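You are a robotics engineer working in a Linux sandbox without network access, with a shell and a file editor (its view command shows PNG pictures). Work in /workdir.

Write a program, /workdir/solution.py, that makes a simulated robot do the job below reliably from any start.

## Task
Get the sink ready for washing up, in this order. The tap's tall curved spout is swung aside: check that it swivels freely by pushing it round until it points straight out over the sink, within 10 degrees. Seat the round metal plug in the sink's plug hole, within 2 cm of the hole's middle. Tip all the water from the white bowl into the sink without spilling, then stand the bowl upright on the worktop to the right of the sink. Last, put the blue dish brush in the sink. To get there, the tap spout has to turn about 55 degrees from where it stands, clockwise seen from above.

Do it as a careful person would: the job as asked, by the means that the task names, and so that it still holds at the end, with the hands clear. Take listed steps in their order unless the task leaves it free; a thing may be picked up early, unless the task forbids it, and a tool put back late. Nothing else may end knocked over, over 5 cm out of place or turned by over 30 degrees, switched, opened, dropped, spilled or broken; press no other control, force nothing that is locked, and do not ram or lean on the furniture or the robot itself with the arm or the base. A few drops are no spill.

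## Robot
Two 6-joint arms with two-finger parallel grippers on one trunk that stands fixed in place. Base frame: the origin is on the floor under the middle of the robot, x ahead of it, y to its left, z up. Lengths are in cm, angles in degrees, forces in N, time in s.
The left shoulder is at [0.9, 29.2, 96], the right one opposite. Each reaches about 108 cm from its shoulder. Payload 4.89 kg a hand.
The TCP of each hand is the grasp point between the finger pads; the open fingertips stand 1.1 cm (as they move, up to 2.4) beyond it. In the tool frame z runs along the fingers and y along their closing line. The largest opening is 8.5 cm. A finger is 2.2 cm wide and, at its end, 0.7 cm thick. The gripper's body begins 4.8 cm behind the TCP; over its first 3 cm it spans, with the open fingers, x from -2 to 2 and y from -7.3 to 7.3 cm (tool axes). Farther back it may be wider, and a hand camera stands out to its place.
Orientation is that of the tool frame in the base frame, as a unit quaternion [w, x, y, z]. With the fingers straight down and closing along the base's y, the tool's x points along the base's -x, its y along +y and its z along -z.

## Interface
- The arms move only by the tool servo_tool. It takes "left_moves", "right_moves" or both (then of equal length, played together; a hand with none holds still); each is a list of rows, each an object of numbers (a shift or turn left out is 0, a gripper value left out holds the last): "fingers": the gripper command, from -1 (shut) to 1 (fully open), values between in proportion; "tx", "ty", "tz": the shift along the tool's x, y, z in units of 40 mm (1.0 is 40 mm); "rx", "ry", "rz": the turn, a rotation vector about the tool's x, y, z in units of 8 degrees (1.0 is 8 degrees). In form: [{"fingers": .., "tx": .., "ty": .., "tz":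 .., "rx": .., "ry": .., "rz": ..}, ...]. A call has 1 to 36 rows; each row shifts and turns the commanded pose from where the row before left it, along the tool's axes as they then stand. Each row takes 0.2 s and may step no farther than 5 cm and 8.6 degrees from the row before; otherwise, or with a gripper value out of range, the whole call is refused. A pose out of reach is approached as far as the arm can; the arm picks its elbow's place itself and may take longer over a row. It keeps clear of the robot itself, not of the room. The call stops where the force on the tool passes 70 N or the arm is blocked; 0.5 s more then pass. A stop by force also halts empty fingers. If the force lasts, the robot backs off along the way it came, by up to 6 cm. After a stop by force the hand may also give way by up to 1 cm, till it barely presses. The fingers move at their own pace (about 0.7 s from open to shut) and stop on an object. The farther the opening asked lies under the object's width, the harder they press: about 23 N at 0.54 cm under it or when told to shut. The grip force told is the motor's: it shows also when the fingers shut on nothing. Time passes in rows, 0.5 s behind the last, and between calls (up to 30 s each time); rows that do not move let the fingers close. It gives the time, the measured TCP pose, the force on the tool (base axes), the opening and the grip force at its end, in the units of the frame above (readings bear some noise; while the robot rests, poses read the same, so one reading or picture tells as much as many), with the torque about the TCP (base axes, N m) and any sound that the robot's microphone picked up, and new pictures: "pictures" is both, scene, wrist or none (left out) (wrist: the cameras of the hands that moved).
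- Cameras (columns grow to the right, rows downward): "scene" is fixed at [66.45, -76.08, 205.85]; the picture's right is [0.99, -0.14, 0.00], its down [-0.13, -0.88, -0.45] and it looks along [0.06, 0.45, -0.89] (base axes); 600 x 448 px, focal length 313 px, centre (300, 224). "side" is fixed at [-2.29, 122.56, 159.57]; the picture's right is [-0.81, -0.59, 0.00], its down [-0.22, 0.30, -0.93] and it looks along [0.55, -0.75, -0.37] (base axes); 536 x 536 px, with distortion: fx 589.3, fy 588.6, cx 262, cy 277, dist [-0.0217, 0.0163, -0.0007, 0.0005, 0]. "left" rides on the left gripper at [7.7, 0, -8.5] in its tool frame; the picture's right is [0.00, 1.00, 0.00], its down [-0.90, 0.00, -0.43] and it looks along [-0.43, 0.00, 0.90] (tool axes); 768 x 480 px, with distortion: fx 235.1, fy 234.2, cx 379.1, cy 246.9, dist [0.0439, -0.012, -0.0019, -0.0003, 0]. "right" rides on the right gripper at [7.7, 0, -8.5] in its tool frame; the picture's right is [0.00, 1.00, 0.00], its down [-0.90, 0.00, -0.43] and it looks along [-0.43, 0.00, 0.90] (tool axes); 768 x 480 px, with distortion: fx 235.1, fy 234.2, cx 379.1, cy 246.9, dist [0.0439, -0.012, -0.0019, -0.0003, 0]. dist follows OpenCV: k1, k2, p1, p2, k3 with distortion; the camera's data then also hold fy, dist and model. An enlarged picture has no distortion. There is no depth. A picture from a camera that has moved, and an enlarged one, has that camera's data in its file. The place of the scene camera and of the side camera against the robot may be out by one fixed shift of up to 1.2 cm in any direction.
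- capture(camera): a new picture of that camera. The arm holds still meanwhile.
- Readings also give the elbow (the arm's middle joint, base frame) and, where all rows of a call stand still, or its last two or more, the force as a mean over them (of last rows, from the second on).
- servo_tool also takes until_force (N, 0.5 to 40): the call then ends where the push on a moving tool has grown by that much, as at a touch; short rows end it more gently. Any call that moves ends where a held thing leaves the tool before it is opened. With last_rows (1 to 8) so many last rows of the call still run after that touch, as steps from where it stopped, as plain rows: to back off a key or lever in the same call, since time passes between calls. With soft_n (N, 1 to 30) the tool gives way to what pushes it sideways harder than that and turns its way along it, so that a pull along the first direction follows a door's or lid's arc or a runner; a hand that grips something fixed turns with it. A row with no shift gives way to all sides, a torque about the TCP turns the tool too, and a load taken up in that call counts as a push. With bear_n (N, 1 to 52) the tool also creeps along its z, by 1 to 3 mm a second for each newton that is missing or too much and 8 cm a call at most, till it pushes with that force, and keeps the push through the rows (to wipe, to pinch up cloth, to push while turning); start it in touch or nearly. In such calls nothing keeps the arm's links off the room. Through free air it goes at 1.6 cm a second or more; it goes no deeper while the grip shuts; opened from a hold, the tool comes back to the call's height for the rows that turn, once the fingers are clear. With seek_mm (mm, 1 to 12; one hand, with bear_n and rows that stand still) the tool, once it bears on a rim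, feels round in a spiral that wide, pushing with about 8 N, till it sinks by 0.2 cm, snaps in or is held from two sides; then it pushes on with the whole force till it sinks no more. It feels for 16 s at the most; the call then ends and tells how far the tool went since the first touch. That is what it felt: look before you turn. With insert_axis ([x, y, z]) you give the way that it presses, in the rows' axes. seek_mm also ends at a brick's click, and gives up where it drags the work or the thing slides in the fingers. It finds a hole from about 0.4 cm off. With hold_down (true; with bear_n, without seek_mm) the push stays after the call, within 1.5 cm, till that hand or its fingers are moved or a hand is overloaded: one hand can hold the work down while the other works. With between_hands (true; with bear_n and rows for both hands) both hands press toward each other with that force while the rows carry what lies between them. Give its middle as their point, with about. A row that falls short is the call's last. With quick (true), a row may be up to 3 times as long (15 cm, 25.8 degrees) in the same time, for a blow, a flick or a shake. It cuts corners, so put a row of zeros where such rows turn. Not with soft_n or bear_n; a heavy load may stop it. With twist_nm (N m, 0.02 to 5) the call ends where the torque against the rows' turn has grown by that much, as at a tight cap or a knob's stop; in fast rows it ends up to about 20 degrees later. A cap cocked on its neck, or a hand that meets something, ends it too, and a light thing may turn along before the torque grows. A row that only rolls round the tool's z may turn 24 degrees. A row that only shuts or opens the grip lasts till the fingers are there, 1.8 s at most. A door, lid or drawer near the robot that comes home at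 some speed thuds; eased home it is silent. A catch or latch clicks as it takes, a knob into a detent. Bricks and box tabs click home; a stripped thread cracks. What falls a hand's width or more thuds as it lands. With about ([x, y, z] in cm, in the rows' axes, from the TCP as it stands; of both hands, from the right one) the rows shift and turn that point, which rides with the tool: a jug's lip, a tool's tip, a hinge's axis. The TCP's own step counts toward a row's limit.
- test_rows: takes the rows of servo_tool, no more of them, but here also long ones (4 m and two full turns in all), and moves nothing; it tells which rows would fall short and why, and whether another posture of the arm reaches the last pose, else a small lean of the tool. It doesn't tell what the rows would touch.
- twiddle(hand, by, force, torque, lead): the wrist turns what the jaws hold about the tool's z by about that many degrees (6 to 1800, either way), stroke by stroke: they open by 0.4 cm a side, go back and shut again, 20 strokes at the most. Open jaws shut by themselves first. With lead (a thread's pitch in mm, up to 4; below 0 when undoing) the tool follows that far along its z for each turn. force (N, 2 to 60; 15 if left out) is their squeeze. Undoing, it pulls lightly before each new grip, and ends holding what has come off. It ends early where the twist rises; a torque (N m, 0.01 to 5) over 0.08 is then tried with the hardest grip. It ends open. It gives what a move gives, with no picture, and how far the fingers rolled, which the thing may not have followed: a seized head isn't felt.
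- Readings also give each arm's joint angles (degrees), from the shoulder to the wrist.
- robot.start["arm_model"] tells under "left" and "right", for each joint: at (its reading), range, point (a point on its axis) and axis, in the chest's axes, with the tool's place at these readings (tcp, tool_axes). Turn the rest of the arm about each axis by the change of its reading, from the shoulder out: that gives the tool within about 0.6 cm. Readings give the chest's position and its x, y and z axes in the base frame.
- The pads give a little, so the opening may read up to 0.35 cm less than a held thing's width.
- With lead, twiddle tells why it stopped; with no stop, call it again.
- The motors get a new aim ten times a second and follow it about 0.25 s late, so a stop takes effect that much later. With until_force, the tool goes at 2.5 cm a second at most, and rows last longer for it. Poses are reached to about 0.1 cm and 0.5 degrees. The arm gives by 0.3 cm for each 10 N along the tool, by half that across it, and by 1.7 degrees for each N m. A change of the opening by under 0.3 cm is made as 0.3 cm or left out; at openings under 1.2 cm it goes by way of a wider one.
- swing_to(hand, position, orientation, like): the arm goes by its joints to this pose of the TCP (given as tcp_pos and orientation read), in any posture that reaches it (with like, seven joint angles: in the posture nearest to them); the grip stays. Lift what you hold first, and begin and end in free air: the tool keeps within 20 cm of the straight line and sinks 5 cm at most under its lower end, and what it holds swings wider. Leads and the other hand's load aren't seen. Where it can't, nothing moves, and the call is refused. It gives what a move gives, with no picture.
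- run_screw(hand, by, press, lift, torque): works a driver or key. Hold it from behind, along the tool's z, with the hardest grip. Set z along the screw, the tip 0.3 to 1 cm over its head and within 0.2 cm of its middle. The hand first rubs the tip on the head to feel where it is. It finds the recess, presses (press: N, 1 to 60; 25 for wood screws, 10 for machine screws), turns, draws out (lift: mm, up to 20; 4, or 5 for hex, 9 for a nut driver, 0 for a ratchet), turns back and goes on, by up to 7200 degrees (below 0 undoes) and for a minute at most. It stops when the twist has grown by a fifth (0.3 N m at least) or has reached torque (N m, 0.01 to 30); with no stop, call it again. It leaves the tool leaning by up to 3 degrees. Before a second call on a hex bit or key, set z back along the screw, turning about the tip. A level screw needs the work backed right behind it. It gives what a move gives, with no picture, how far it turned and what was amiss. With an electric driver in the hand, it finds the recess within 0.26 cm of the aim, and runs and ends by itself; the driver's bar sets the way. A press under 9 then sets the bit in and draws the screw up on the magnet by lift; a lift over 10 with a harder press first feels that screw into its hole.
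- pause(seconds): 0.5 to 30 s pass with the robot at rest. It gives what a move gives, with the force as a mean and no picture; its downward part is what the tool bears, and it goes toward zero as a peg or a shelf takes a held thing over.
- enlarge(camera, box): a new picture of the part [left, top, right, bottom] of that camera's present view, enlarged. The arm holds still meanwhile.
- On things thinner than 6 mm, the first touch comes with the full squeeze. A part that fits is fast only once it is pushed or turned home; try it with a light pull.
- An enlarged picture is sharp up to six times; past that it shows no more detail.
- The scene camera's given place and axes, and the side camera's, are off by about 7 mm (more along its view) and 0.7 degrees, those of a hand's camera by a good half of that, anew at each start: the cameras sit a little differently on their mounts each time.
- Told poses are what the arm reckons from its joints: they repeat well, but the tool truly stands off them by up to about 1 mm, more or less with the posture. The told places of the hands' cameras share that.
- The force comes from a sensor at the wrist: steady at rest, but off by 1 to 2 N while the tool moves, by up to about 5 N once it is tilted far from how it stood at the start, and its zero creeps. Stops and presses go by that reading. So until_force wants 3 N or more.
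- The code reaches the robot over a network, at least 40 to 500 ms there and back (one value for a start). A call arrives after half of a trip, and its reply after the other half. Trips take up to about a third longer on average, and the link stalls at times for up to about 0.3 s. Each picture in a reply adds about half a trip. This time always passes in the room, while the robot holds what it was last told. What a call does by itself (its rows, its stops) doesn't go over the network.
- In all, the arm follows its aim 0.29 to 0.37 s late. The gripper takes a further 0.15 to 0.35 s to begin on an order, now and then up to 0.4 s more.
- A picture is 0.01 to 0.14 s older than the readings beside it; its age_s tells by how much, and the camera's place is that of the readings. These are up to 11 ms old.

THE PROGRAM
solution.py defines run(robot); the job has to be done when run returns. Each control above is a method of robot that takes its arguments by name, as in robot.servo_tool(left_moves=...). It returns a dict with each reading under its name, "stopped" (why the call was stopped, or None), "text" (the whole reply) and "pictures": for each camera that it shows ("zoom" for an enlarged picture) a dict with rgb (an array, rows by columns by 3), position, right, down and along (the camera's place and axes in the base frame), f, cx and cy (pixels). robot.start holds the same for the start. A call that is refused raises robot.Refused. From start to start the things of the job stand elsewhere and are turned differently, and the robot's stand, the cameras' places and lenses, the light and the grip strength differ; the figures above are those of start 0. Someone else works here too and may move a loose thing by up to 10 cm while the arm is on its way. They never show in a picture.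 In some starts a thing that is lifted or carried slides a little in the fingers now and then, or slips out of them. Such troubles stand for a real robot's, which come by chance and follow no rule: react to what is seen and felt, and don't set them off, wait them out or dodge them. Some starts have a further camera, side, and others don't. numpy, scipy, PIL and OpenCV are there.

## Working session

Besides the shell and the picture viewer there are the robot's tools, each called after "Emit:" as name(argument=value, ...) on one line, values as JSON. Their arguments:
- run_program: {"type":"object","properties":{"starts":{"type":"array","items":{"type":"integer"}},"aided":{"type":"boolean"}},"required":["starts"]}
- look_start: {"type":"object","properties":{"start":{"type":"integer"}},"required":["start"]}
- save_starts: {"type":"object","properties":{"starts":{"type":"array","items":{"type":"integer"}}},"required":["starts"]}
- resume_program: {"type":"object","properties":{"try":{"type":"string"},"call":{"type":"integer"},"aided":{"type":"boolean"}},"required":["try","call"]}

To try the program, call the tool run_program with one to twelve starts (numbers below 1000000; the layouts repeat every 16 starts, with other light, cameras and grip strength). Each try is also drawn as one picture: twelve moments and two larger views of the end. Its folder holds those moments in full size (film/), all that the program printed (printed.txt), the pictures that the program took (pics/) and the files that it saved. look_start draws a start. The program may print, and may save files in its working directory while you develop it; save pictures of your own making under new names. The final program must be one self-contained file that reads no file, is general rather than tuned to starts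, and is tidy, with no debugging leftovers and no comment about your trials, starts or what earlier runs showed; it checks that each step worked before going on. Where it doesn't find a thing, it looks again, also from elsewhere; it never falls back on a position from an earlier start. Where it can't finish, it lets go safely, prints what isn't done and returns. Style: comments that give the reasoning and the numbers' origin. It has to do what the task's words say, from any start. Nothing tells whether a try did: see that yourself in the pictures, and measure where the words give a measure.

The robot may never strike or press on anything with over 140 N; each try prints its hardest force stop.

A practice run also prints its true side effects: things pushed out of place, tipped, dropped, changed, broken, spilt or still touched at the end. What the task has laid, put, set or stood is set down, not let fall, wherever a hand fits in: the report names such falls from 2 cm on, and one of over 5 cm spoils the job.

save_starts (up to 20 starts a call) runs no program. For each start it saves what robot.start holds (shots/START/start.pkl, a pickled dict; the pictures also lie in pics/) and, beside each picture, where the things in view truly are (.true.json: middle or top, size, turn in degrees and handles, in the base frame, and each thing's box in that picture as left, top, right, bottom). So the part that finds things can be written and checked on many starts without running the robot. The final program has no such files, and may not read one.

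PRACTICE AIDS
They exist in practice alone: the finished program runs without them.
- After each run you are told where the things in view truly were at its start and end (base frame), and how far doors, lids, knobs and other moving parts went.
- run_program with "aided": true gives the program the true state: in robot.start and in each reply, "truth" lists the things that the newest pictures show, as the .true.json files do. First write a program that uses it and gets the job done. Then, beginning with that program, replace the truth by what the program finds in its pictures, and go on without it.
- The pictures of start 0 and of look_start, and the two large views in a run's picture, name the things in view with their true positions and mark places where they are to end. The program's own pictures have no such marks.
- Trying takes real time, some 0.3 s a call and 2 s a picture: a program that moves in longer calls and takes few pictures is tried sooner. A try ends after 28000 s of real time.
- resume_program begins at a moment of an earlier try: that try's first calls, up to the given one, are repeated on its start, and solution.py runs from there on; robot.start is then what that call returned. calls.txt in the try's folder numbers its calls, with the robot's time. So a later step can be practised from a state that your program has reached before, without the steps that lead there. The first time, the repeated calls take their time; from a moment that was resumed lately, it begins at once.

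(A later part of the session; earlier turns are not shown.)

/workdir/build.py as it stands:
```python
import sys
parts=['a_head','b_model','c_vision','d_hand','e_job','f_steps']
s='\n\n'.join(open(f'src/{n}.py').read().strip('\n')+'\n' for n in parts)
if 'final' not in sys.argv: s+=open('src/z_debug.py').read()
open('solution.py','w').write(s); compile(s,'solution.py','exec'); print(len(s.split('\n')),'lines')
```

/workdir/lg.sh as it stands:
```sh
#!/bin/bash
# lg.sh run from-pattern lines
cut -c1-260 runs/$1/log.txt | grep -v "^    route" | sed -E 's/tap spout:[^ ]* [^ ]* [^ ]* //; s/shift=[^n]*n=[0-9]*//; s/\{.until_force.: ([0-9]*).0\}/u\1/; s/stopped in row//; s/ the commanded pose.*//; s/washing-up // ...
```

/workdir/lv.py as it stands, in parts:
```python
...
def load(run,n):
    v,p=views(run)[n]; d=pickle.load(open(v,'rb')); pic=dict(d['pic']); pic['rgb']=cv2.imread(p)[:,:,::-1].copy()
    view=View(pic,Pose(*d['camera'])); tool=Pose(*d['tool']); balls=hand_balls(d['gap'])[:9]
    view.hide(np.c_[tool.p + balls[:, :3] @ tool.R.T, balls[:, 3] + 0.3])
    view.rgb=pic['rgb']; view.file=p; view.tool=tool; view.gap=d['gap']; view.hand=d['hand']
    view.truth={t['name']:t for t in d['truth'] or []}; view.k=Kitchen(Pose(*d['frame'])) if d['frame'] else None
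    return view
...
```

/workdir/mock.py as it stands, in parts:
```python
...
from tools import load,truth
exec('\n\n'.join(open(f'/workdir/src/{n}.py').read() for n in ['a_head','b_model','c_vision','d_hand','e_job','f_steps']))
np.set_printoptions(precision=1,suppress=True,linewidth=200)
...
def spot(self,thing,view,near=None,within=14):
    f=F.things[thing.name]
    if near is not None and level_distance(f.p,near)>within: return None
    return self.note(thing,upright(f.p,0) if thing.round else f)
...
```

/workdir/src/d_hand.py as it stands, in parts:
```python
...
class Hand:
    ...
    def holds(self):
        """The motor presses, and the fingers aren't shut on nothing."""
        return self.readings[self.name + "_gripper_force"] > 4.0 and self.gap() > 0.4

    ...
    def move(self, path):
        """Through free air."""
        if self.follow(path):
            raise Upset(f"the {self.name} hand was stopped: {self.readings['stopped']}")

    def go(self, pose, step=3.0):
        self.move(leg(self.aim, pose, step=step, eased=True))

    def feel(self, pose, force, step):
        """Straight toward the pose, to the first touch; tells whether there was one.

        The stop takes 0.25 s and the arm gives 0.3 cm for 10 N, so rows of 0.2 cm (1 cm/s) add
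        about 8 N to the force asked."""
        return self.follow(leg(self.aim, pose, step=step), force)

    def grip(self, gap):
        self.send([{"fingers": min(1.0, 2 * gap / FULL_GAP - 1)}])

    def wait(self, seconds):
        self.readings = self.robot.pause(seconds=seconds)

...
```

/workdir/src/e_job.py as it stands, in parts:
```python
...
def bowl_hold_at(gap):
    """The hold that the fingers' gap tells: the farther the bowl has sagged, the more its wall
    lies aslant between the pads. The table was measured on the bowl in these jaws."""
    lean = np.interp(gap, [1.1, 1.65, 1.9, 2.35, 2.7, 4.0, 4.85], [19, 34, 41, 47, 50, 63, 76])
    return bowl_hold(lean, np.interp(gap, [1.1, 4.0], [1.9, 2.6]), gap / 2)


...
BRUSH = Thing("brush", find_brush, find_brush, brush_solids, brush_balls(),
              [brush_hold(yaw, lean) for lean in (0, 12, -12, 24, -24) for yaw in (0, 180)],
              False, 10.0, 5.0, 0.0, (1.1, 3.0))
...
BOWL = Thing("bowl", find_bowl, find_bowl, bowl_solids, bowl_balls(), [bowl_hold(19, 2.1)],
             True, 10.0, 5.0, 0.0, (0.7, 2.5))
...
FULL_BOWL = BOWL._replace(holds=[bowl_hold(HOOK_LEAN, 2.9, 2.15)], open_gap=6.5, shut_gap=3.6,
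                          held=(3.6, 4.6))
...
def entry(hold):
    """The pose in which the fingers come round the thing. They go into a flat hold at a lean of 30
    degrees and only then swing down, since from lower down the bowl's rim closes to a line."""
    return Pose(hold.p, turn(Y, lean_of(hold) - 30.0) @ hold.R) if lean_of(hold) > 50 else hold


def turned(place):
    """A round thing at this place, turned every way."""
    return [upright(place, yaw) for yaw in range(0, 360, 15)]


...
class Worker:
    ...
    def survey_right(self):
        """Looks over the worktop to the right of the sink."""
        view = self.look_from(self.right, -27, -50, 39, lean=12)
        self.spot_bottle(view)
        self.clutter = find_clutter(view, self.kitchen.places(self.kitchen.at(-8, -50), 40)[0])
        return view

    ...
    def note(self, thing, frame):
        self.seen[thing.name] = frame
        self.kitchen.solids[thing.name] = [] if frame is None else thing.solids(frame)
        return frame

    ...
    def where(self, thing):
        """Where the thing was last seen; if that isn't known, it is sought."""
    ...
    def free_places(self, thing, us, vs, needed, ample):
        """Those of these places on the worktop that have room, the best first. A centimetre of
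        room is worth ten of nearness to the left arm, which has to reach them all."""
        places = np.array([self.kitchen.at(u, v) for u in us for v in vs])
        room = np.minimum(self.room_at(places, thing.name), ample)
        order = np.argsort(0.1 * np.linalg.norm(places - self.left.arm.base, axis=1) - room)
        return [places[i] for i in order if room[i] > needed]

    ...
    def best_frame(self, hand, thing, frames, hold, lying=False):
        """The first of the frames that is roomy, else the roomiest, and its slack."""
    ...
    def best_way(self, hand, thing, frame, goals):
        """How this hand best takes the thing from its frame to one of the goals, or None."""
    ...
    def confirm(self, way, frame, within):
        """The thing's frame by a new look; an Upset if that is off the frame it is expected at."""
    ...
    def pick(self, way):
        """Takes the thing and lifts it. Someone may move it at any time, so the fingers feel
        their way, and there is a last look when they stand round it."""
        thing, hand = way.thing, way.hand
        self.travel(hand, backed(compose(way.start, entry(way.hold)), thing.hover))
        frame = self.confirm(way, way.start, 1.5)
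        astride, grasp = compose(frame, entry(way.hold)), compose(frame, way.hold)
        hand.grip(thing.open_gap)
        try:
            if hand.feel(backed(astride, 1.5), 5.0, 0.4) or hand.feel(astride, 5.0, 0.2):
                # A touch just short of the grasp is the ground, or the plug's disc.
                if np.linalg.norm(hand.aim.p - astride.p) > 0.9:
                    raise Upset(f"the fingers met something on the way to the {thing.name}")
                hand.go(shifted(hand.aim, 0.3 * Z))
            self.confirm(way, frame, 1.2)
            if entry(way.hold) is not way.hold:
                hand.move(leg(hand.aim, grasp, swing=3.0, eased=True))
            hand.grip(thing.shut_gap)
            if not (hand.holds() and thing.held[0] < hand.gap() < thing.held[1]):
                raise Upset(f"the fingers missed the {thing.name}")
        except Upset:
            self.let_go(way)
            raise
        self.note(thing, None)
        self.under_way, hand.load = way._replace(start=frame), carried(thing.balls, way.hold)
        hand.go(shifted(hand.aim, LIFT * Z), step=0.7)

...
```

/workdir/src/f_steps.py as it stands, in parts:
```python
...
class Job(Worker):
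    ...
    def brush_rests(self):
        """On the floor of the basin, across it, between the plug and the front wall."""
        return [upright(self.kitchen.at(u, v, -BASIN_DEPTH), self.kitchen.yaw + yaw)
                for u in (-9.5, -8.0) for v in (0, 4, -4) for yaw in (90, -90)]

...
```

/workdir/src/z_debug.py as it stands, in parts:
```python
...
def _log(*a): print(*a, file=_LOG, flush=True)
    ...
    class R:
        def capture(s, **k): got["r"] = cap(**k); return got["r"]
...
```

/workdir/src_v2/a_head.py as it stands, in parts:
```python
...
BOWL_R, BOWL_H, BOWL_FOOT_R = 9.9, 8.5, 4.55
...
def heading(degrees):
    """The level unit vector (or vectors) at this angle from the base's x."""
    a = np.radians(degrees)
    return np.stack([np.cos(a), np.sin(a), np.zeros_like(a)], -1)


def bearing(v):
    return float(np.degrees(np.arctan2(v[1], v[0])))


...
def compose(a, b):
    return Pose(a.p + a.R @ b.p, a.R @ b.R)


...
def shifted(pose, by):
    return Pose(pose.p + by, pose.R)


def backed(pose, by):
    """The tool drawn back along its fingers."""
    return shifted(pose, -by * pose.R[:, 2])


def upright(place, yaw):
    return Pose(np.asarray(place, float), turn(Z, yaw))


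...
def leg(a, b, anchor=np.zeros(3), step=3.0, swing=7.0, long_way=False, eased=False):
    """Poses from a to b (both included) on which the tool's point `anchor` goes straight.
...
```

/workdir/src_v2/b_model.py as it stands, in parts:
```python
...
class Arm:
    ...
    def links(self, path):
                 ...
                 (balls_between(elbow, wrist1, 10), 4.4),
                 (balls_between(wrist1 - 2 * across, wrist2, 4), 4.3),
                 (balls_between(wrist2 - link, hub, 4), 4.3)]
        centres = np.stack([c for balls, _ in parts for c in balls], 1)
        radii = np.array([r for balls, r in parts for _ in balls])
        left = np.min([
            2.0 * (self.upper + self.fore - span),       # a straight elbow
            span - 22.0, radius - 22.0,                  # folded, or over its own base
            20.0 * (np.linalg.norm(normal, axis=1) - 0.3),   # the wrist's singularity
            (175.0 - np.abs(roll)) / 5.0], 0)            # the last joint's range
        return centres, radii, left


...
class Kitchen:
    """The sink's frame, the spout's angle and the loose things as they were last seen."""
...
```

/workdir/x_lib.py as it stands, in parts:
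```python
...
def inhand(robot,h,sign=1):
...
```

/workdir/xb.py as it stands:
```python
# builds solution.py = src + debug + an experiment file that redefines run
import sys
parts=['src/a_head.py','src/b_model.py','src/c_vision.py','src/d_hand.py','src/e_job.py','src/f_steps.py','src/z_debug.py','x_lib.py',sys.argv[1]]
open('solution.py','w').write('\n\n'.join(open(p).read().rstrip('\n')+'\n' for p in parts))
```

```bash
cd /workdir && cat > ed.py <<'EOF'
def sub(path, a, b, count=1):
    s=open(path).read(); assert a in s, (path,a); open(path,'w').write(s.replace(a,b,count))
def between(path, a, b, new):
    s=open(path).read(); i=s.index(a); j=s.index(b,i); open(path,'w').write(s[:i]+new+s[j:])
A,B,C,D,E,F,Z=[f'src/{n}.py' for n in 'a_head b_model c_vision d_hand e_job f_steps z_debug'.split()]
EOF
python3 - <<'EOF'
from ed import *
between(F,"    def bowl_has_room","    def pour_path",'''    def can_stand_bowl(self, place):
        """Whether the left hand gets it there, both pinched and sagged."""
        return all(self.best_frame(self.left, BOWL, turned(place), bowl_hold_at(gap))[1] > 2.0
                   for gap in (1.1, 1.9))

    def bowl_has_room(self):
        """Whether it has a place, all clear of the sink, that leaves the brush free to fetch."""
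        brush = self.spot(BRUSH, self.survey_right()) or self.where(BRUSH)
        bowl, self.stand = self.seen.get(BOWL.name), None
        places = self.free_places(BOWL, range(-22, 8, 3), range(-42, -62, -3),
                                  BOWL_R + 1, BOWL_R + 4)
        for place in itertools.islice(filter(self.can_stand_bowl, places), 6):
            self.note(BOWL, upright(place, 0))
            way = self.best_way(self.left, BRUSH, brush, self.brush_rests())
            if way is not None and way.room > 2.0:
                self.stand = place
                break
        self.note(BOWL, bowl)
        return self.stand is not None

''')
EOF
(timeout 570 python3 mock.py 0 1 2 3 4 5 6 7 > my/m1.txt &  SAG=1.7 timeout 570 python3 mock.py 8 9 10 11 12 13 14 15 0 > my/m2.txt; wait); cat my/m1.txt my/m2.txt | sed -E 's/^([0-9]+ cpu [0-9]+).*plug->\[ ?-?0\.? +-?0\.?\]/\1/; s/pour\([^)]*\)//'; python3 build.py
```

```text
0 cpu 4 (brush lean 0 room 3.5) r:brush->[-29.5 -14. ]  2.5 (bowl lean 64 room 2.2) l:bowl->[-19. -42.] (brush lean 0 room 3.4) l:brush->[-9.5 -0. ]
1 cpu 3 (brush lean 0 room 3.5) r:brush->[-29.5 -14. ]  3.3 (bowl lean 64 room 2.1) l:bowl->[-19. -42.] (brush lean 0 room 3.4) l:brush->[-9.5  0. ]
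2 cpu 4  3.5 (bowl lean 64 room 2.1) l:bowl->[-13. -42.] (brush lean 0 room 3.4) l:brush->[-9.5  0. ]
3 cpu 2 (brush lean 0 room 3.5) r:brush->[-29.5 -14. ]  2.5 (bowl lean 64 room 2.2) l:bowl->[-19. -42.] (brush lean 0 room 3.4) l:brush->[-9.5 -0. ]
4 cpu 4  3.3 (bowl lean 64 room 2.2) l:bowl->[-19. -48.] (brush lean 24 room 2.3) l:brush->[-9.5  4. ]
5 cpu 2 (brush lean 0 room 3.5) r:brush->[-29.5 -14. ]  3.3 (bowl lean 64 room 3.2) l:bowl->[-19. -42.] (brush lean 0 room 3.4) l:brush->[-9.5  0. ]
6 cpu 3 (brush lean 0 room 3.5) r:brush->[-29.5 -14. ]  2.8 (bowl lean 64 room 2.1) l:bowl->[-19. -42.] (brush lean 0 room 3.4) l:brush->[-9.5  0. ]
7 cpu 4  3.3 (bowl lean 64 room 2.8) l:bowl->[-10. -51.] (brush lean 24 room 3.5) l:brush->[-9.5  4. ]
8 cpu 4  3.5 (bowl lean 64 room 2.1) l:bowl->[-16. -51.] (brush lean 24 room 2.2) l:brush->[-9.5  4. ]
9 cpu 4 (brush lean 0 room 3.5) r:brush->[-29.5 -14. ]  2.8 (bowl lean 64 room 3.5) l:bowl->[-19. -42.] (brush lean 0 room 3.4) l:brush->[-9.5  0. ]
10 cpu 3  3.6 (bowl lean 64 room 2.1) l:bowl->[-16. -54.] (brush lean 24 room 2.6) l:brush->[-9.5  4. ]
11 cpu 4 (brush lean 0 room 3.5) r:brush->[-29.5 -14. ]  3.3 (bowl lean 64 room 2.1) l:bowl->[-19. -42.] (brush lean 0 room 3.4) l:brush->[-9.5  0. ]
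12 cpu 3 (brush lean 0 room 3.5) r:brush->[-29.5 -14. ]  3.5 (bowl lean 64 room 2.1) l:bowl->[-19. -42.] (brush lean 0 room 3.4) l:brush->[-9.5  0. ]
13 cpu 4  3.3 (bowl lean 64 room 2.1) l:bowl->[-13. -48.] (brush lean 24 room 2.3) l:brush->[-9.5  4. ]
14 cpu 3 (brush lean 0 room 3.5) r:brush->[-29.5 -14. ]  3.3 (bowl lean 64 room 3.5) l:bowl->[-19. -42.] (brush lean 0 room 3.4) l:brush->[-9.5 -0. ]
15 cpu 4  3.3 (bowl lean 64 room 3.5) l:bowl->[ -1. -42.] (brush lean 24 room 2.0) l:brush->[-9.5  4. ]
0 cpu 5 (brush lean 0 room 3.5) r:brush->[-29.5 -14. ]  2.5 (bowl lean 64 room 2.2) l:bowl->[-19. -42.] (brush lean 0 room 3.4) l:brush->[-9.5  0. ]
1549 lines
```

```bash
cd /workdir && python3 build.py && python3 -c "import ast;ast.parse(open('solution.py').read())"
```

```text
1549 lines
```

Emit:
run_program(starts=[0,6,4,1], aided=true)

```text
start 0: the program ran to its end; ended at 638 s after 191 calls; force stops 0; side effects: none; picture: runs/019_start0/film.png
truly, at the start (base frame, cm): tap spout middle [103.3, 18.6, 118.2], turned to 55.0 degrees (shut 0.0, open 60.0); plug middle [93.8, -22.0, 92.3], turned 167.0 degrees; kitchen sink plug hole top [87.3, 25.0, 74.0], turned -90.0 degrees; washing-up bowl middle [73.2, 59.8, 95.2], turned 173.0 degrees; sink bowl middle [84.5, 25.0, 75.2], turned -90.0 degrees; right worktop top [83.8, -42.3, 91.0], turned -90.0 degrees; dish brush middle [68.9, -18.0, 93.0], turned -5.0 degrees; sink bowl inside top [84.3, 25.0, 74.0], turned -90.0 degrees
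truly, at the end (base frame, cm): tap spout middle [100.0, 25.1, 118.2], turned to -1.0 degrees (shut 0.0, open 60.0); plug middle [87.4, 25.4, 75.3], turned -67.0 degrees; kitchen sink plug hole top [87.3, 25.0, 74.0], turned -90.0 degrees; washing-up bowl middle [92.1, -17.4, 95.2], turned 20.0 degrees; sink bowl middle [84.5, 25.0, 75.2], turned -90.0 degrees; right worktop top [83.8, -42.3, 91.0], turned -90.0 degrees; dish brush middle [68.9, -18.0, 93.0], turned -5.0 degrees; sink bowl inside top [84.3, 25.0, 74.0], turned -90.0 degrees
truly, parts that move: tap spout turns from 0 (shut) to 60 (open) degrees: 55 at the start, -1 to 55 on the way, -1 at the end; tap lever turns from 0 (shut) to 40 (open) degrees: -0 at the start, -0 to -0 on the way, -0 at the end; top drawer slides from 0 (shut) to 475 (open) mm: 0 at the start, 0 to 0 on the way, 0 at the end; second drawer slides from 0 (shut) to 475 (open) mm: 0 at the start, 0 to 0 on the way, 0 at the end
Taking it up anew: the brush isn't where it was
Taking it up anew: the brush isn't where it was
Taking it up anew: the brush isn't where it was
Taking it up anew: the brush isn't where it was
Taking it up anew: the brush isn't where it was
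Taking it up anew: the brush isn't where it was
Taking it up anew: the brush isn't where it was
Taking it up anew: the brush isn't where it was
Stopped at putting the brush in the sink: it didn't come right in 8 tries.
Not done: putting the brush in the sink; checking the plug again; checking the spout again

start 6: the program ran to its end; ended at 478 s after 146 calls; force stops 0; side effects: none; picture: runs/019_start6/film.png
truly, at the start (base frame, cm): tap spout middle [108.3, 13.6, 118.2], turned to 55.0 degrees (shut 0.0, open 60.0); plug middle [83.9, -24.5, 92.3], turned 97.0 degrees; kitchen sink plug hole top [92.3, 20.0, 74.0], turned -90.0 degrees; washing-up bowl middle [75.4, 69.8, 95.2], turned 9.0 degrees; sink bowl middle [89.5, 20.0, 75.2], turned -90.0 degrees; right worktop top [88.8, -47.3, 91.0], turned -90.0 degrees; dish brush middle [73.6, -39.7, 93.0], turned 13.0 degrees; sink bowl inside top [89.3, 20.0, 74.0], turned -90.0 degrees
truly, at the end (base frame, cm): tap spout middle [105.0, 20.0, 118.2], turned to -0.4 degrees (shut 0.0, open 60.0); plug middle [83.9, -24.5, 92.3], turned 97.0 degrees; kitchen sink plug hole top [92.3, 20.0, 74.0], turned -90.0 degrees; washing-up bowl middle [75.4, 69.8, 95.2], turned 9.0 degrees; sink bowl middle [89.5, 20.0, 75.2], turned -90.0 degrees; right worktop top [88.8, -47.3, 91.0], turned -90.0 degrees; dish brush middle [73.6, -39.7, 93.0], turned 13.0 degrees; sink bowl inside top [89.3, 20.0, 74.0], turned -90.0 degrees
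truly, parts that move: tap spout turns from 0 (shut) to 60 (open) degrees: 55 at the start, -0.4 to 55 on the way, -0.4 at the end; tap lever turns from 0 (shut) to 40 (open) degrees: -0 at the start, -0 to -0 on the way, -0 at the end; top drawer slides from 0 (shut) to 475 (open) mm: 0 at the start, 0 to 0 on the way, 0 at the end
Taking it up anew: the plug isn't where it was
Taking it up anew: the plug isn't where it was
Taking it up anew: the plug isn't where it was
Taking it up anew: the plug isn't where it was
Taking it up anew: the plug isn't where it was
Taking it up anew: the plug isn't where it was
Taking it up anew: the plug isn't where it was
Taking it up anew: the plug isn't where it was
Stopped at seating the plug: it didn't come right in 8 tries.
Not done: seating the plug; making room for the bowl; tipping the water into the sink; standing the bowl right of the sink; putting the brush in the sink; checking the plug again; checking the spout again

start 4: the program ran to its end; ended at 660 s after 217 calls; force stops 0; side effects: none; picture: runs/019_start4/film.png
truly, at the start (base frame, cm): tap spout middle [103.3, 13.6, 118.2], turned to 55.0 degrees (shut 0.0, open 60.0); plug middle [94.1, -29.2, 92.3], turned -55.0 degrees; kitchen sink plug hole top [87.3, 20.0, 74.0], turned -90.0 degrees; washing-up bowl middle [69.3, 69.0, 95.2], turned 157.0 degrees; sink bowl middle [84.5, 20.0, 75.2], turned -90.0 degrees; right worktop top [83.8, -47.3, 91.0], turned -90.0 degrees; dish brush middle [64.1, -11.2, 93.0], turned 11.0 degrees; sink bowl inside top [84.3, 20.0, 74.0], turned -90.0 degrees
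truly, at the end (base frame, cm): tap spout middle [100.0, 20.1, 118.2], turned to -0.9 degrees (shut 0.0, open 60.0); plug middle [87.2, 19.9, 75.3], turned -24.0 degrees; kitchen sink plug hole top [87.3, 20.0, 74.0], turned -90.0 degrees; washing-up bowl middle [68.1, -28.0, 95.2], turned 109.0 degrees; sink bowl middle [84.5, 20.0, 75.2], turned -90.0 degrees; right worktop top [83.8, -47.3, 91.0], turned -90.0 degrees; dish brush middle [64.1, -11.2, 93.0], turned 11.0 degrees; sink bowl inside top [84.3, 20.0, 74.0], turned -90.0 degrees
truly, parts that move: tap spout turns from 0 (shut) to 60 (open) degrees: 55 at the start, -0.9 to 55 on the way, -0.9 at the end; tap lever turns from 0 (shut) to 40 (open) degrees: -0 at the start, -0 to -0 on the way, -0 at the end; top drawer slides from 0 (shut) to 475 (open) mm: 0 at the start, 0 to 0 on the way, 0 at the end; second drawer slides from 0 (shut) to 475 (open) mm: 0 at the start, 0 to 0 on the way, 0 at the end
Taking it up anew: the plug isn't where it was
Taking it up anew: the plug isn't where it was
Taking it up anew: the brush has been moved
Taking it up anew: the brush has been moved
Taking it up anew: the brush has been moved
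Taking it up anew: the brush has been moved
Taking it up anew: the brush has been moved
Taking it up anew: the brush has been moved
Taking it up anew: the brush has been moved
Taking it up anew: the brush has been moved
Stopped at putting the brush in the sink: it didn't come right in 8 tries.
Not done: putting the brush in the sink; checking the plug again; checking the spout again

start 1: the program ran to its end; ended at 378 s after 140 calls; force stops 0; side effects: none; picture: runs/019_start1/film.png
truly, at the start (base frame, cm): tap spout middle [103.3, 13.6, 118.2], turned to 55.0 degrees (shut 0.0, open 60.0); plug middle [73.9, -17.5, 92.3], turned -50.0 degrees; kitchen sink plug hole top [87.3, 20.0, 74.0], turned -90.0 degrees; washing-up bowl middle [89.4, 63.9, 95.2], turned 111.0 degrees; sink bowl middle [84.5, 20.0, 75.2], turned -90.0 degrees; right worktop top [83.8, -47.3, 91.0], turned -90.0 degrees; dish brush middle [69.5, -30.2, 93.0], turned -4.0 degrees; sink bowl inside top [84.3, 20.0, 74.0], turned -90.0 degrees
truly, at the end (base frame, cm): tap spout middle [100.0, 19.9, 118.2], turned to 0.6 degrees (shut 0.0, open 60.0); plug middle [87.3, 19.9, 75.3], turned 40.0 degrees; kitchen sink plug hole top [87.3, 20.0, 74.0], turned -90.0 degrees; washing-up bowl middle [89.4, 63.9, 95.2], turned 111.0 degrees; sink bowl middle [84.5, 20.0, 75.2], turned -90.0 degrees; right worktop top [83.8, -47.3, 91.0], turned -90.0 degrees; dish brush middle [69.5, -30.2, 93.0], turned -4.0 degrees; sink bowl inside top [84.3, 20.0, 74.0], turned -90.0 degrees
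truly, parts that move: tap spout turns from 0 (shut) to 60 (open) degrees: 55 at the start, 0.6 to 55 on the way, 0.6 at the end; tap lever turns from 0 (shut) to 40 (open) degrees: -0 at the start, -0 to -0 on the way, -0 at the end; top drawer slides from 0 (shut) to 475 (open) mm: 0 at the start, 0 to 0 on the way, 0 at the end
Taking it up anew: the brush isn't where it was
Taking it up anew: the brush isn't where it was
Taking it up anew: the brush isn't where it was
Taking it up anew: the brush isn't where it was
Taking it up anew: the brush isn't where it was
Taking it up anew: the brush isn't where it was
Taking it up anew: the brush isn't where it was
Taking it up anew: the brush isn't where it was
Stopped at making room for the bowl: it didn't come right in 8 tries.
Not done: making room for the bowl; tipping the water into the sink; standing the bowl right of the sink; putting the brush in the sink; checking the plug again; checking the spout again
```

```bash
cd /workdir && for r in 019_start0 019_start6 019_start4 019_start1; do echo == $r; grep -E "spot (plug|brush|bowl) view.*\[.*\] ->|!!" runs/$r/log.txt | cut -c1-130 | awk '!s[$2 $(NF-1)]++' | head -14; done
```

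```text
== 019_start0
  spot plug view27 [ 93.72 -21.95  90.88] -> <[ 93.87 -22.    90.88] 0> q=[0.79] 0.1s
  spot plug view31 [ 93.87 -22.    90.88] -> <[ 93.67 -22.05  90.88] 0> q=[0.75] 0.1s
  spot plug view41 [61.27 -8.   90.88] -> <[61.17 -8.   90.88] 0> q=[0.84] 0.1s
  spot plug view50 [60.92 -7.8  90.88] -> <[61.42 -8.3  90.88] 0> q=[0.72] 0.1s
  spot plug view60 [87.27 25.   73.88] -> <[87.52 25.35 73.88] 0> q=[0.92] 0.0s
  spot bowl view68 [72.82 59.7  91.18] -> <[73.22 60.1  91.08] 0> q=[0.58] 0.1s
  spot bowl view72 [73.22 60.1  91.08] -> <[73.07 60.55 90.88] 0> q=[0.8] 0.1s
  spot bowl view96 [ 92.27 -17.    90.88] -> <[ 91.67 -17.15  91.32] 0> q=[0.78] 0.1s
  spot bowl view100 [ 91.67 -17.15  91.32] -> <[ 91.97 -17.    90.92] 0> q=[0.59] 0.1s
  spot brush view104 [ 68.47 -18.    90.88] -> <[ 68.57 -18.05  90.88] -6> q=[0.89] 0.1s
  spot brush view108 [ 68.57 -18.05  90.88] -> None q=[0.52] 0.1s
!! Taking it up anew: the brush isn't where it was
  spot brush view119 [ 68.62 -18.05  90.88] -> None q=[0.54] 0.1s
  spot brush view141 [ 68.57 -18.05  90.88] -> None q=[0.53] 0.1s
== 019_start6
  spot plug view30 [ 83.72 -24.41  91.12] -> <[ 83.77 -24.46  91.12] 0> q=[0.78] 0.1s
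  spot plug view34 [ 83.77 -24.46  91.12] -> None q=[0.44] 0.1s
!! Taking it up anew: the plug isn't where it was
  spot plug view45 [ 83.77 -24.36  91.12] -> <[ 83.82 -24.46  91.12] 0> q=[0.79] 0.1s
  spot plug view75 [ 83.82 -24.41  91.12] -> <[ 83.77 -24.46  91.12] 0> q=[0.8] 0.1s
  spot plug view105 [ 83.87 -24.36  91.12] -> <[ 83.77 -24.46  91.12] 0> q=[0.81] 0.1s
  spot plug view120 [ 83.82 -24.41  91.12] -> <[ 83.77 -24.46  91.12] 0> q=[0.82] 0.1s
  spot plug view124 [ 83.77 -24.46  91.12] -> None q=[0.48] 0.1s
  spot plug view139 [ 83.77 -24.46  91.12] -> None q=[0.45] 0.1s
!! Stopped at seating the plug: it didn't come right in 8 tries.
!! Not done: seating the plug; making room for the bowl; tipping the water into the sink; standing the bowl right of the sink; put
== 019_start4
  spot plug view30 [ 93.85 -28.95  90.88] -> <[ 94.   -29.25  90.88] 0> q=[0.84] 0.1s
  spot plug view34 [ 94.   -29.25  90.88] -> <[ 94.05 -29.4   90.88] 0> q=[0.68] 0.1s
  spot plug view43 [ 64.25 -19.    90.88] -> <[ 64.15 -18.8   90.88] 0> q=[0.86] 0.1s
  spot plug view48 [ 64.15 -18.8   90.88] -> <[ 64.2  -18.75  90.88] 0> q=[0.76] 0.1s
  spot plug view52 [ 64.2  -18.75  90.88] -> None q=[0.59] 0.1s
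!! Taking it up anew: the plug isn't where it was
  spot plug view65 [ 64.2  -18.7   90.88] -> None q=[0.49] 0.1s
  spot plug view74 [ 64.05 -18.8   90.88] -> <[ 64.1  -18.75  90.88] 0> q=[0.77] 0.1s
  spot plug view78 [ 64.1  -18.75  90.88] -> <[ 64.   -18.9   90.88] 0> q=[0.62] 0.1s
  spot plug view88 [87.25 20.   73.88] -> <[87.25 19.95 73.88] 0> q=[0.97] 0.1s
  spot bowl view96 [69.06 68.9  91.18] -> <[69.15 68.8  91.02] 0> q=[0.7] 0.1s
  spot bowl view100 [69.15 68.8  91.02] -> <[69.4  68.7  90.92] 0> q=[0.83] 0.1s
  spot bowl view123 [ 68.25 -28.    90.88] -> <[ 67.8  -27.95  91.08] 0> q=[0.59] 0.1s
  spot bowl view127 [ 67.8  -27.95  91.08] -> <[ 67.95 -27.75  91.12] 0> q=[0.65] 0.1s
== 019_start1
  spot plug view32 [ 73.73 -17.53  91.  ] -> <[ 73.82 -17.58  91.  ] 0> q=[0.79] 0.1s
  spot plug view36 [ 73.82 -17.58  91.  ] -> <[ 74.12 -17.68  91.  ] 0> q=[0.67] 0.1s
  spot plug view46 [87.18 19.92 74.  ] -> <[87.38 19.78 74.  ] 0> q=[0.99] 0.0s
  spot brush view53 [ 68.88 -30.28  91.  ] -> <[ 69.18 -30.18  91.  ] -5> q=[0.91] 0.1s
  spot brush view57 [ 69.18 -30.18  91.  ] -> None q=[0.59] 0.1s
!! Taking it up anew: the brush isn't where it was
  spot brush view68 [ 69.18 -30.18  91.  ] -> None q=[0.56] 0.1s
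  spot brush view79 [ 69.18 -30.18  91.  ] -> None q=[0.57] 0.1s
  spot brush view123 [ 69.18 -30.18  91.  ] -> None q=[0.55] 0.1s
!! Stopped at making room for the bowl: it didn't come right in 8 tries.
!! Not done: making room for the bowl; tipping the water into the sink; standing the bowl right of the sink; putting the brush in 
```

```bash
cd /workdir && ./lg.sh 019_start0 "> empty_bowl" 48; ./lg.sh 019_start4 "> empty_bowl" 48 | grep -E "gf=[1-9]|check|tint|spot" | cut -c1-120
```

```text
> empty_bowl 
 best_pour -> [-85,-11.00,11.00] q=[] 0.2s
> pick Way(bowl left lean=64 start=<[72.82 59.7 91.18] 120> goal=<[72.82 59.7 91.18] 30> room=2.4)
> park 
 #66 t=226 r rows=21 at=[ 35.1 -55.9 126.1] e=0.10/0.2 F=[0.2, 0.6, -0.6] gap=8.52 gf=0.1 
 #67 t=234 l rows=35 at=[ 79.4 48.4 105. ] e=0.16/0.3 F=[0.5, 0.0, 1.7] gap=8.52 gf=0.2 
 #68 look left plug:[87.4, 25.4, 75.3]/-67.0/0 bowl:[73.2, 59.8, 95.2]/173.0/0 brush:[68.9, -18.0, 93.0]/-5.0/0
 spot bowl view68 [72.82 59.7 91.18] -> <[73.22 60.1 91.08] 0> q=[0.58] 0.1s
 #69 t=236 l rows=1 at=[ 79.4 48.4 105. ] e=0.15/0.2 F=[0.1, -0.3, 1.7] gap=6.53 gf=0.1 
 #70 t=242 l rows=23 u5 at=[77.6 52.4 97.6] e=0.15/0.2 F=[0.9, -0.2, 1.8] gap=6.53 gf=0.0 
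 #71 t=245 l rows=9 u5 at=[77.3 53. 96.3] e=0.12/0.2 F=[1.2, -0.8, 1.8] gap=6.53 gf=0.1 
 #72 look left plug:[87.4, 25.4, 75.3]/-67.0/0 bowl:[73.2, 59.8, 95.2]/173.0/0 brush:[68.9, -18.0, 93.0]/-5.0/0
 spot bowl view72 [73.22 60.1 91.08] -> <[73.07 60.55 90.88] 0> q=[0.8] 0.1s
 #73 t=251 l rows=19 at=[77.3 53. 96.3] e=0.14/0.5 F=[1.8, 0.1, 2.3] gap=6.53 gf=0.1 
 #74 t=253 l rows=1 at=[77.3 53. 96.1] e=0.30/1.2 F=[1.6, -1.7, 0.5] gap=4.13 gf=13.9 
 #75 t=257 l rows=10 at=[ 77.3 53. 100.3] e=0.24/1.2 F=[1.6, 0.0, -9.6] gap=4.68 gf=17.1 
 check_hold -> True q=[] 0.0s
 #76 t=263 l rows=20 at=[ 57.4 52.8 100.3] e=0.08/0.4 F=[1.5, 0.1, -9.4] gap=4.68 gf=17.3 
 #77 t=269 l rows=25 at=[ 62.9 46. 100.4] e=0.14/0.3 F=[1.7, -1.2, -12.0] gap=4.63 gf=17.0 
 #78 t=276 l rows=24 at=[ 57.5 35.8 100.5] e=0.07/0.5 F=[-0.9, 1.2, -15.5] gap=4.61 gf=17.3 
 #79 t=280 l rows=15 at=[ 76.3 35.8 100.5] e=0.10/0.3 F=[-1.5, 1.5, -15.8] gap=4.61 gf=17.1 
 check_hold -> False q=[] 0.0s
 #80 t=286 l rows=21 at=[ 76.2 35.9 101.9] e=0.15/0.2 F=[-1.0, 0.1, -14.7] gap=4.61 gf=16.7 
 #81 t=287 l rows=1 at=[ 76.3 36. 101.9] e=0.13/0.2 F=[-0.9, 0.4, -14.5] gap=4.56 gf=16.7 
 #82 t=295 l rows=36 at=[ 76.3 36. 105.3] e=0.02/0.8 F=[-0.2, 0.1, -7.8] gap=3.84 gf=10.1 
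 #83 t=303 l rows=36 at=[ 76.3 35.9 108.4] e=0.16/0.3 F=[-0.1, -0.2, -5.5] gap=1.61 gf=19.4 
 #84 t=312 l rows=36 at=[ 76.3 35.8 111.8] e=0.16/0.3 F=[0.5, 1.1, -4.1] gap=1.08 gf=23.4 
 #85 t=315 l rows=11 at=[ 76.2 35.9 112.8] e=0.16/0.3 F=[0.6, 1.2, -3.9] gap=1.08 gf=23.2 
 #86 wait F=[0.68, 1.33, -4.05] gap=1.08
 check_hold -> True q=[] 0.0s
 #87 t=327 l rows=36 at=[ 76.3 35.9 105.1] e=0.14/0.4 F=[-0.2, -0.6, -5.8] gap=1.08 gf=22.9 
 #88 t=329 l rows=3 at=[ 76.2 36. 104.5] e=0.05/0.1 F=[-0.5, 0.4, -6.6] gap=1.08 gf=22.5 
 check_hold -> False q=[] 0.0s
> place <[ 92.27 -17. 90.88] -30>
 check_hold -> False q=[] 0.0s
 #89 t=336 l rows=28 at=[ 79.5 12.3 102.9] e=0.15/0.4 F=[-1.2, 0.7, -6.9] gap=1.2 gf=22.3 
 #90 t=342 l rows=23 at=[ 83.8 -12.3 101.5] e=0.18/0.3 F=[-1.2, 1.2, -6.7] gap=1.2 gf=21.7 
 check_hold -> False q=[] 0.0s
 #91 t=345 l rows=9 u5 at=[ 83.9 -12.3 99. ] e=0.11/0.2 F=[-0.8, 1.1, -6.4] gap=1.2 gf=22.0 
 #92 t=348 l rows=19 u5 at=[ 83.9 -12.2 98.1] e=2.66/0.5 F=[-0.6, 0.2, -3.6] gap=1.13 gf=22.4 SHORT 9 (left hand)
 #93 t=351 l rows=1 at=[ 83.9 -12.2 98. ] e=0.10/0.5 F=[-0.8, 0.8, -0.9] gap=6.53 gf=0.1 
 #94 t=354 l rows=12 at=[ 81.1 -10.6 107.4] e=0.07/0.5 F=[-0.6, 1.0, -1.8] gap=6.53 gf=0.1 
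 #95 t=356 l rows=1 at=[ 81.1 -10.6 107.4] e=0.06/0.5 F=[-0.8, 0.8, -1.5] gap=8.52 gf=0.2 
 #96 look left plug:[87.4, 25.4, 75.3]/-67.0/0 bowl:[92.1, -17.4, 95.2]/20.0/0 brush:[68.9, -18.0, 93.0]/-5.0/0
 spot bowl view96 [ 92.27 -17. 90.88] -> <[ 91.67 -17.15 91.32] 0> q=[0.78] 0.1s
> park 
 #97 t=365 l rows=36 at=[ 35. 55.8 126.4] e=0.48/0.5 F=[0.3, -0.3, -0.3] gap=8.52 gf=0.1 
 #98 t=366 l rows=2 at=[ 35. 56. 126.] e=0.06/0.3 F=[0.1, 0.0, 0.0] gap=8.52 gf=0.1 
 spot bowl view96 [69.06 68.9 91.18] -> <[69.15 68.8 91.02] 0> q=[0.7] 0.1s
 spot bowl view100 [69.15 68.8 91.02] -> <[69.4 68.7 90.92] 0> q=[0.83] 0.1s
 #102 t=316 l rows=1 at=[60.9 68.9 96.2] e=0.28/1.4 F=[0.7, 3.3, 2.7] gap=3.92 gf=11.4 
 #103 t=319 l rows=10 at=[ 60.9 68.8 100.2] e=0.12/1.2 F=[4.3, 1.2, -10.2] gap=4.07 gf=18.5 
 check_hold -> False q=[] 0.0s
 #104 t=328 l rows=31 at=[ 55.7 51. 100.4] e=0.09/0.3 F=[5.0, 0.2, -13.5] gap=4.07 gf=19.3 
 #105 t=333 l rows=23 at=[ 57.6 31. 100.4] e=0.16/0.3 F=[4.0, -1.1, -16.4] gap=4.07 gf=19.3 
 #106 t=338 l rows=15 at=[ 75.4 31.1 100.4] e=0.18/0.3 F=[3.6, -0.3, -16.9] gap=4.07 gf=19.1 
 check_hold -> False q=[] 0.0s
 #107 t=342 l rows=20 at=[ 75.4 31.1 102. ] e=0.19/0.2 F=[2.5, 0.0, -15.5] gap=4.07 gf=19.5 
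 #108 t=344 l rows=1 at=[ 75.3 31.1 102. ] e=0.10/0.3 F=[2.7, -0.3, -15.5] gap=3.92 gf=26.5 
 #109 t=352 l rows=36 at=[ 75.4 31.1 105.4] e=0.20/0.4 F=[0.4, 0.0, -11.2] gap=1.92 gf=34.9 
 #110 t=360 l rows=36 at=[ 75.4 31.1 108.6] e=0.16/1.7 F=[-0.8, -0.9, -5.3] gap=1.89 gf=32.5 
 #111 t=368 l rows=36 at=[ 75.2 30.9 111.9] e=0.13/1.4 F=[-0.5, -1.8, -3.3] gap=1.15 gf=40.8 
 #112 t=372 l rows=11 at=[ 75.3 31.1 112.8] e=0.13/0.3 F=[0.1, -1.8, -2.7] gap=1.15 gf=40.5 
 check_hold -> True q=[] 0.0s
 #114 t=384 l rows=36 at=[ 75.3 31.2 105.2] e=0.18/0.7 F=[0.2, -0.1, -7.3] gap=1.18 gf=40.5 
 #115 t=385 l rows=4 at=[ 75.4 31.1 104.4] e=0.17/0.4 F=[1.0, 0.1, -7.5] gap=1.18 gf=40.5 
 check_hold -> False q=[] 0.0s
 check_hold -> False q=[] 0.0s
 #116 t=393 l rows=34 at=[ 65.1 5. 110.6] e=0.29/0.4 F=[1.8, -0.2, -6.7] gap=1.18 gf=40.6 
 #117 t=401 l rows=30 at=[ 61.5 -21.1 101.1] e=0.33/0.4 F=[1.0, 0.3, -6.6] gap=1.18 gf=40.6 
 check_hold -> False q=[] 0.0s
 #118 t=403 l rows=8 u5 at=[ 61.5 -21.3 98.9] e=0.06/0.3 F=[0.2, 0.3, -6.3] gap=1.18 gf=40.2 
 #119 t=406 l rows=19 u5 at=[ 61.5 -21.3 97.7] e=2.31/0.8 F=[1.8, -0.7, -5.3] gap=1.18 gf=40.3 SHORT 10 (left hand)
 spot bowl view123 [ 68.25 -28. 90.88] -> <[ 67.8 -27.95 91.08] 0> q=[0.59] 0.1s
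```

```bash
cd /workdir && cat > v6.py <<'EOF'
from lv import *
import sys
ims=[]
for a in sys.argv[1:]:
    r,n=a.split(':'); v=load('runs/'+r.replace('_','_start'),int(n))
    im=v.rgb[:,:,::-1].copy(); im[np.isnan(v.light)]=(im[np.isnan(v.light)]*0.6+np.array([0,0,90])).astype(np.uint8)
    im=cv2.resize(im[40:480,134:634],None,fx=.9,fy=.9); cv2.putText(im,a,(2,14),0,.5,(0,0,255),1); ims.append(im)
ims+= [0*ims[0]]*(-len(ims)%3)
cv2.imwrite('my/close.png',np.vstack([np.hstack(ims[i:i+3]) for i in range(0,len(ims),3)]))
EOF
grep -E "spot brush view" runs/019_start4/log.txt | head -5; python3 v6.py 019_0:108 019_6:34 019_4:52 019_1:57 019_0:72 019_4:34
```

```text
  spot brush view5 -> <[ 63.51 -11.2   90.88] 11> q=[0.85] 0.4s
  spot brush view28 -> <[ 63.6  -11.    90.88] 11> q=[0.86] 0.1s
  spot brush view93 -> <[ 63.6  -11.05  90.88] 11> q=[0.86] 0.1s
  spot brush view130 [ 63.6  -11.05  90.88] -> <[ 63.9  -11.25  90.88] 11> q=[0.85] 0.1s
  spot brush view134 [ 63.9  -11.25  90.88] -> <[ 67.35 -10.55  90.88] -168> q=[0.77] 0.1s
```

View /workdir/my/close.png

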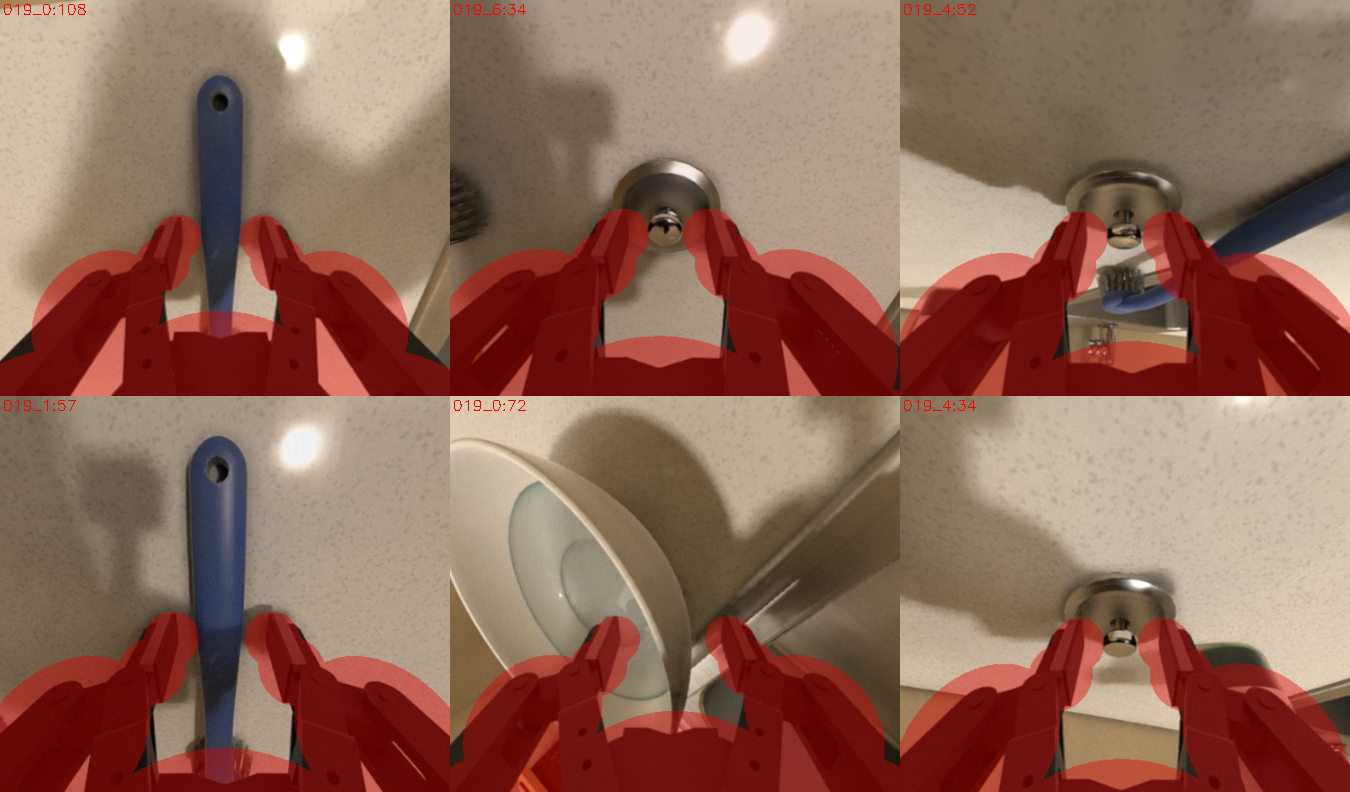

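```bash
cd /workdir && python3 - <<'EOF'
from ed import *
sub(E,'''            self.confirm(way, frame, 1.2)
            if entry(way.hold) is not way.hold:
                hand.move(leg(hand.aim, grasp, swing=3.0, eased=True))
''','''            if thing is FULL_BOWL:
                # A miss costs nothing with the other things, but a bad hold on this would spill.
                self.confirm(way, frame, 1.3)
                hand.move(leg(hand.aim, grasp, swing=3.0, eased=True))
''')
sub(E,'''Someone may move it at any time, so the fingers feel
        their way, and there is a last look when they stand round it."""''','''Someone may move it even after the last look, so the
        fingers feel their way."""''')
sub(B,"20.0 * (np.linalg.norm(normal, axis=1) - 0.3),","35.0 * (np.linalg.norm(normal, axis=1) - 0.3),")
EOF
cat > x12.py <<'EOF'
def run(robot):
    job=Job(robot); h=job.left
    T={t['name']:t for t in robot.capture(camera='scene')['truth']}
    job.kitchen=k=Kitchen(upright(np.array(T['kitchen sink plug hole']['top'])+17*Z,0)); k.spout=[0]; job.busy=h
    yaw=bearing(np.cross(Z,h.aim.R[:,0]))
    for dr,dz in ((0,0),(.4,0),(-.4,0),(0,.3),(0,-.3),(.8,0),(-.8,0),(-.4,.3)):
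        t=[t for t in robot.capture(camera='scene')['truth'] if t['name']=='washing-up bowl'][0]
        if t['tilt']>3: break
        frame=upright(np.r_[t['centre'][:2],91+dz]+dr*heading(yaw),yaw); hold=FULL_BOWL.holds[0]
        a,g=compose(frame,entry(hold)),compose(frame,hold)
        h.grip(6.5); h.go(backed(a,6)); h.go(a,step=1); h.move(leg(h.aim,g,swing=3,eased=True)); h.grip(3.6)
        _log('====',dr,dz,h.gap())
        h.go(shifted(h.aim,4*Z),step=.7); h.wait(.5); inhand(robot,h)
        h.go(shifted(h.aim,-10*X),step=2);h.go(shifted(h.aim,10*X),step=2); h.wait(2); inhand(robot,h)
        h.feel(shifted(g,-1*Z),9,.3); h.grip(6.5); h.go(backed(h.aim,8))
EOF
grep -n "^6[5-9]\b" runs/019_start0/calls.txt | cut -c1-120; python3 xb.py x12.py
```

```text
65:65 219.9 s capture
66:66 226.2 s servo_tool
67:67 234.2 s servo_tool
68:68 234.6 s capture
69:69 236.5 s servo_tool
```

Emit:
resume_program(try="019_start0", call=67, aided=true)

```text
start 0: the program crashed; ended at 497 s after 107 calls; force stops 0; side effects: suds bowl is still touched; picture: runs/020_start0/film.png
truly, at the start (base frame, cm): tap spout middle [103.3, 18.6, 118.2], turned to 55.0 degrees (shut 0.0, open 60.0); plug middle [93.8, -22.0, 92.3], turned 167.0 degrees; kitchen sink plug hole top [87.3, 25.0, 74.0], turned -90.0 degrees; washing-up bowl middle [73.2, 59.8, 95.2], turned 173.0 degrees; sink bowl middle [84.5, 25.0, 75.2], turned -90.0 degrees; right worktop top [83.8, -42.3, 91.0], turned -90.0 degrees; dish brush middle [68.9, -18.0, 93.0], turned -5.0 degrees; sink bowl inside top [84.3, 25.0, 74.0], turned -90.0 degrees
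truly, at the end (base frame, cm): tap spout middle [100.1, 23.7, 118.2], turned to 9.6 degrees (shut 0.0, open 60.0); plug middle [87.4, 25.4, 75.3], turned -67.0 degrees; kitchen sink plug hole top [87.3, 25.0, 74.0], turned -90.0 degrees; washing-up bowl middle [64.0, 63.2, 96.0], turned 155.0 degrees; sink bowl middle [84.5, 25.0, 75.2], turned -90.0 degrees; right worktop top [83.8, -42.3, 91.0], turned -90.0 degrees; dish brush middle [68.9, -18.0, 93.0], turned -5.0 degrees; sink bowl inside top [84.3, 25.0, 74.0], turned -90.0 degrees
truly, parts that move: tap spout turns from 0 (shut) to 60 (open) degrees: 55 at the start, -1 to 55 on the way, 9.6 at the end; tap lever turns from 0 (shut) to 40 (open) degrees: -0 at the start, -0 to -0 on the way, -0 at the end; top drawer slides from 0 (shut) to 475 (open) mm: 0 at the start, 0 to 0 on the way, 0 at the end; second drawer slides from 0 (shut) to 475 (open) mm: 0 at the start, 0 to 0 on the way, 0 at the end
Traceback (most recent call last):
  File "solution.py", line 1593, in run
    h.go(shifted(h.aim,-10*X),step=2);h.go(shifted(h.aim,10*X),step=2); h.wait(2); inhand(robot,h)
    ~~~~^^^^^^^^^^^^^^^^^^^^^^^^^^^^^
  File "solution.py", line 772, in go
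    self.move(leg(self.aim, pose, step=step, eased=True))
    ~~~~~~~~~^^^^^^^^^^^^^^^^^^^^^^^^^^^^^^^^^^^^^^^^^^^^
  File "solution.py", line 769, in move
    raise Upset(f"the {self.name} hand was stopped: {self.readings['stopped']}")
<run_path>.Upset: the left hand was stopped: stopped in row 9 (left hand): the held thing left the tool; the commanded pose is now the measured one
```

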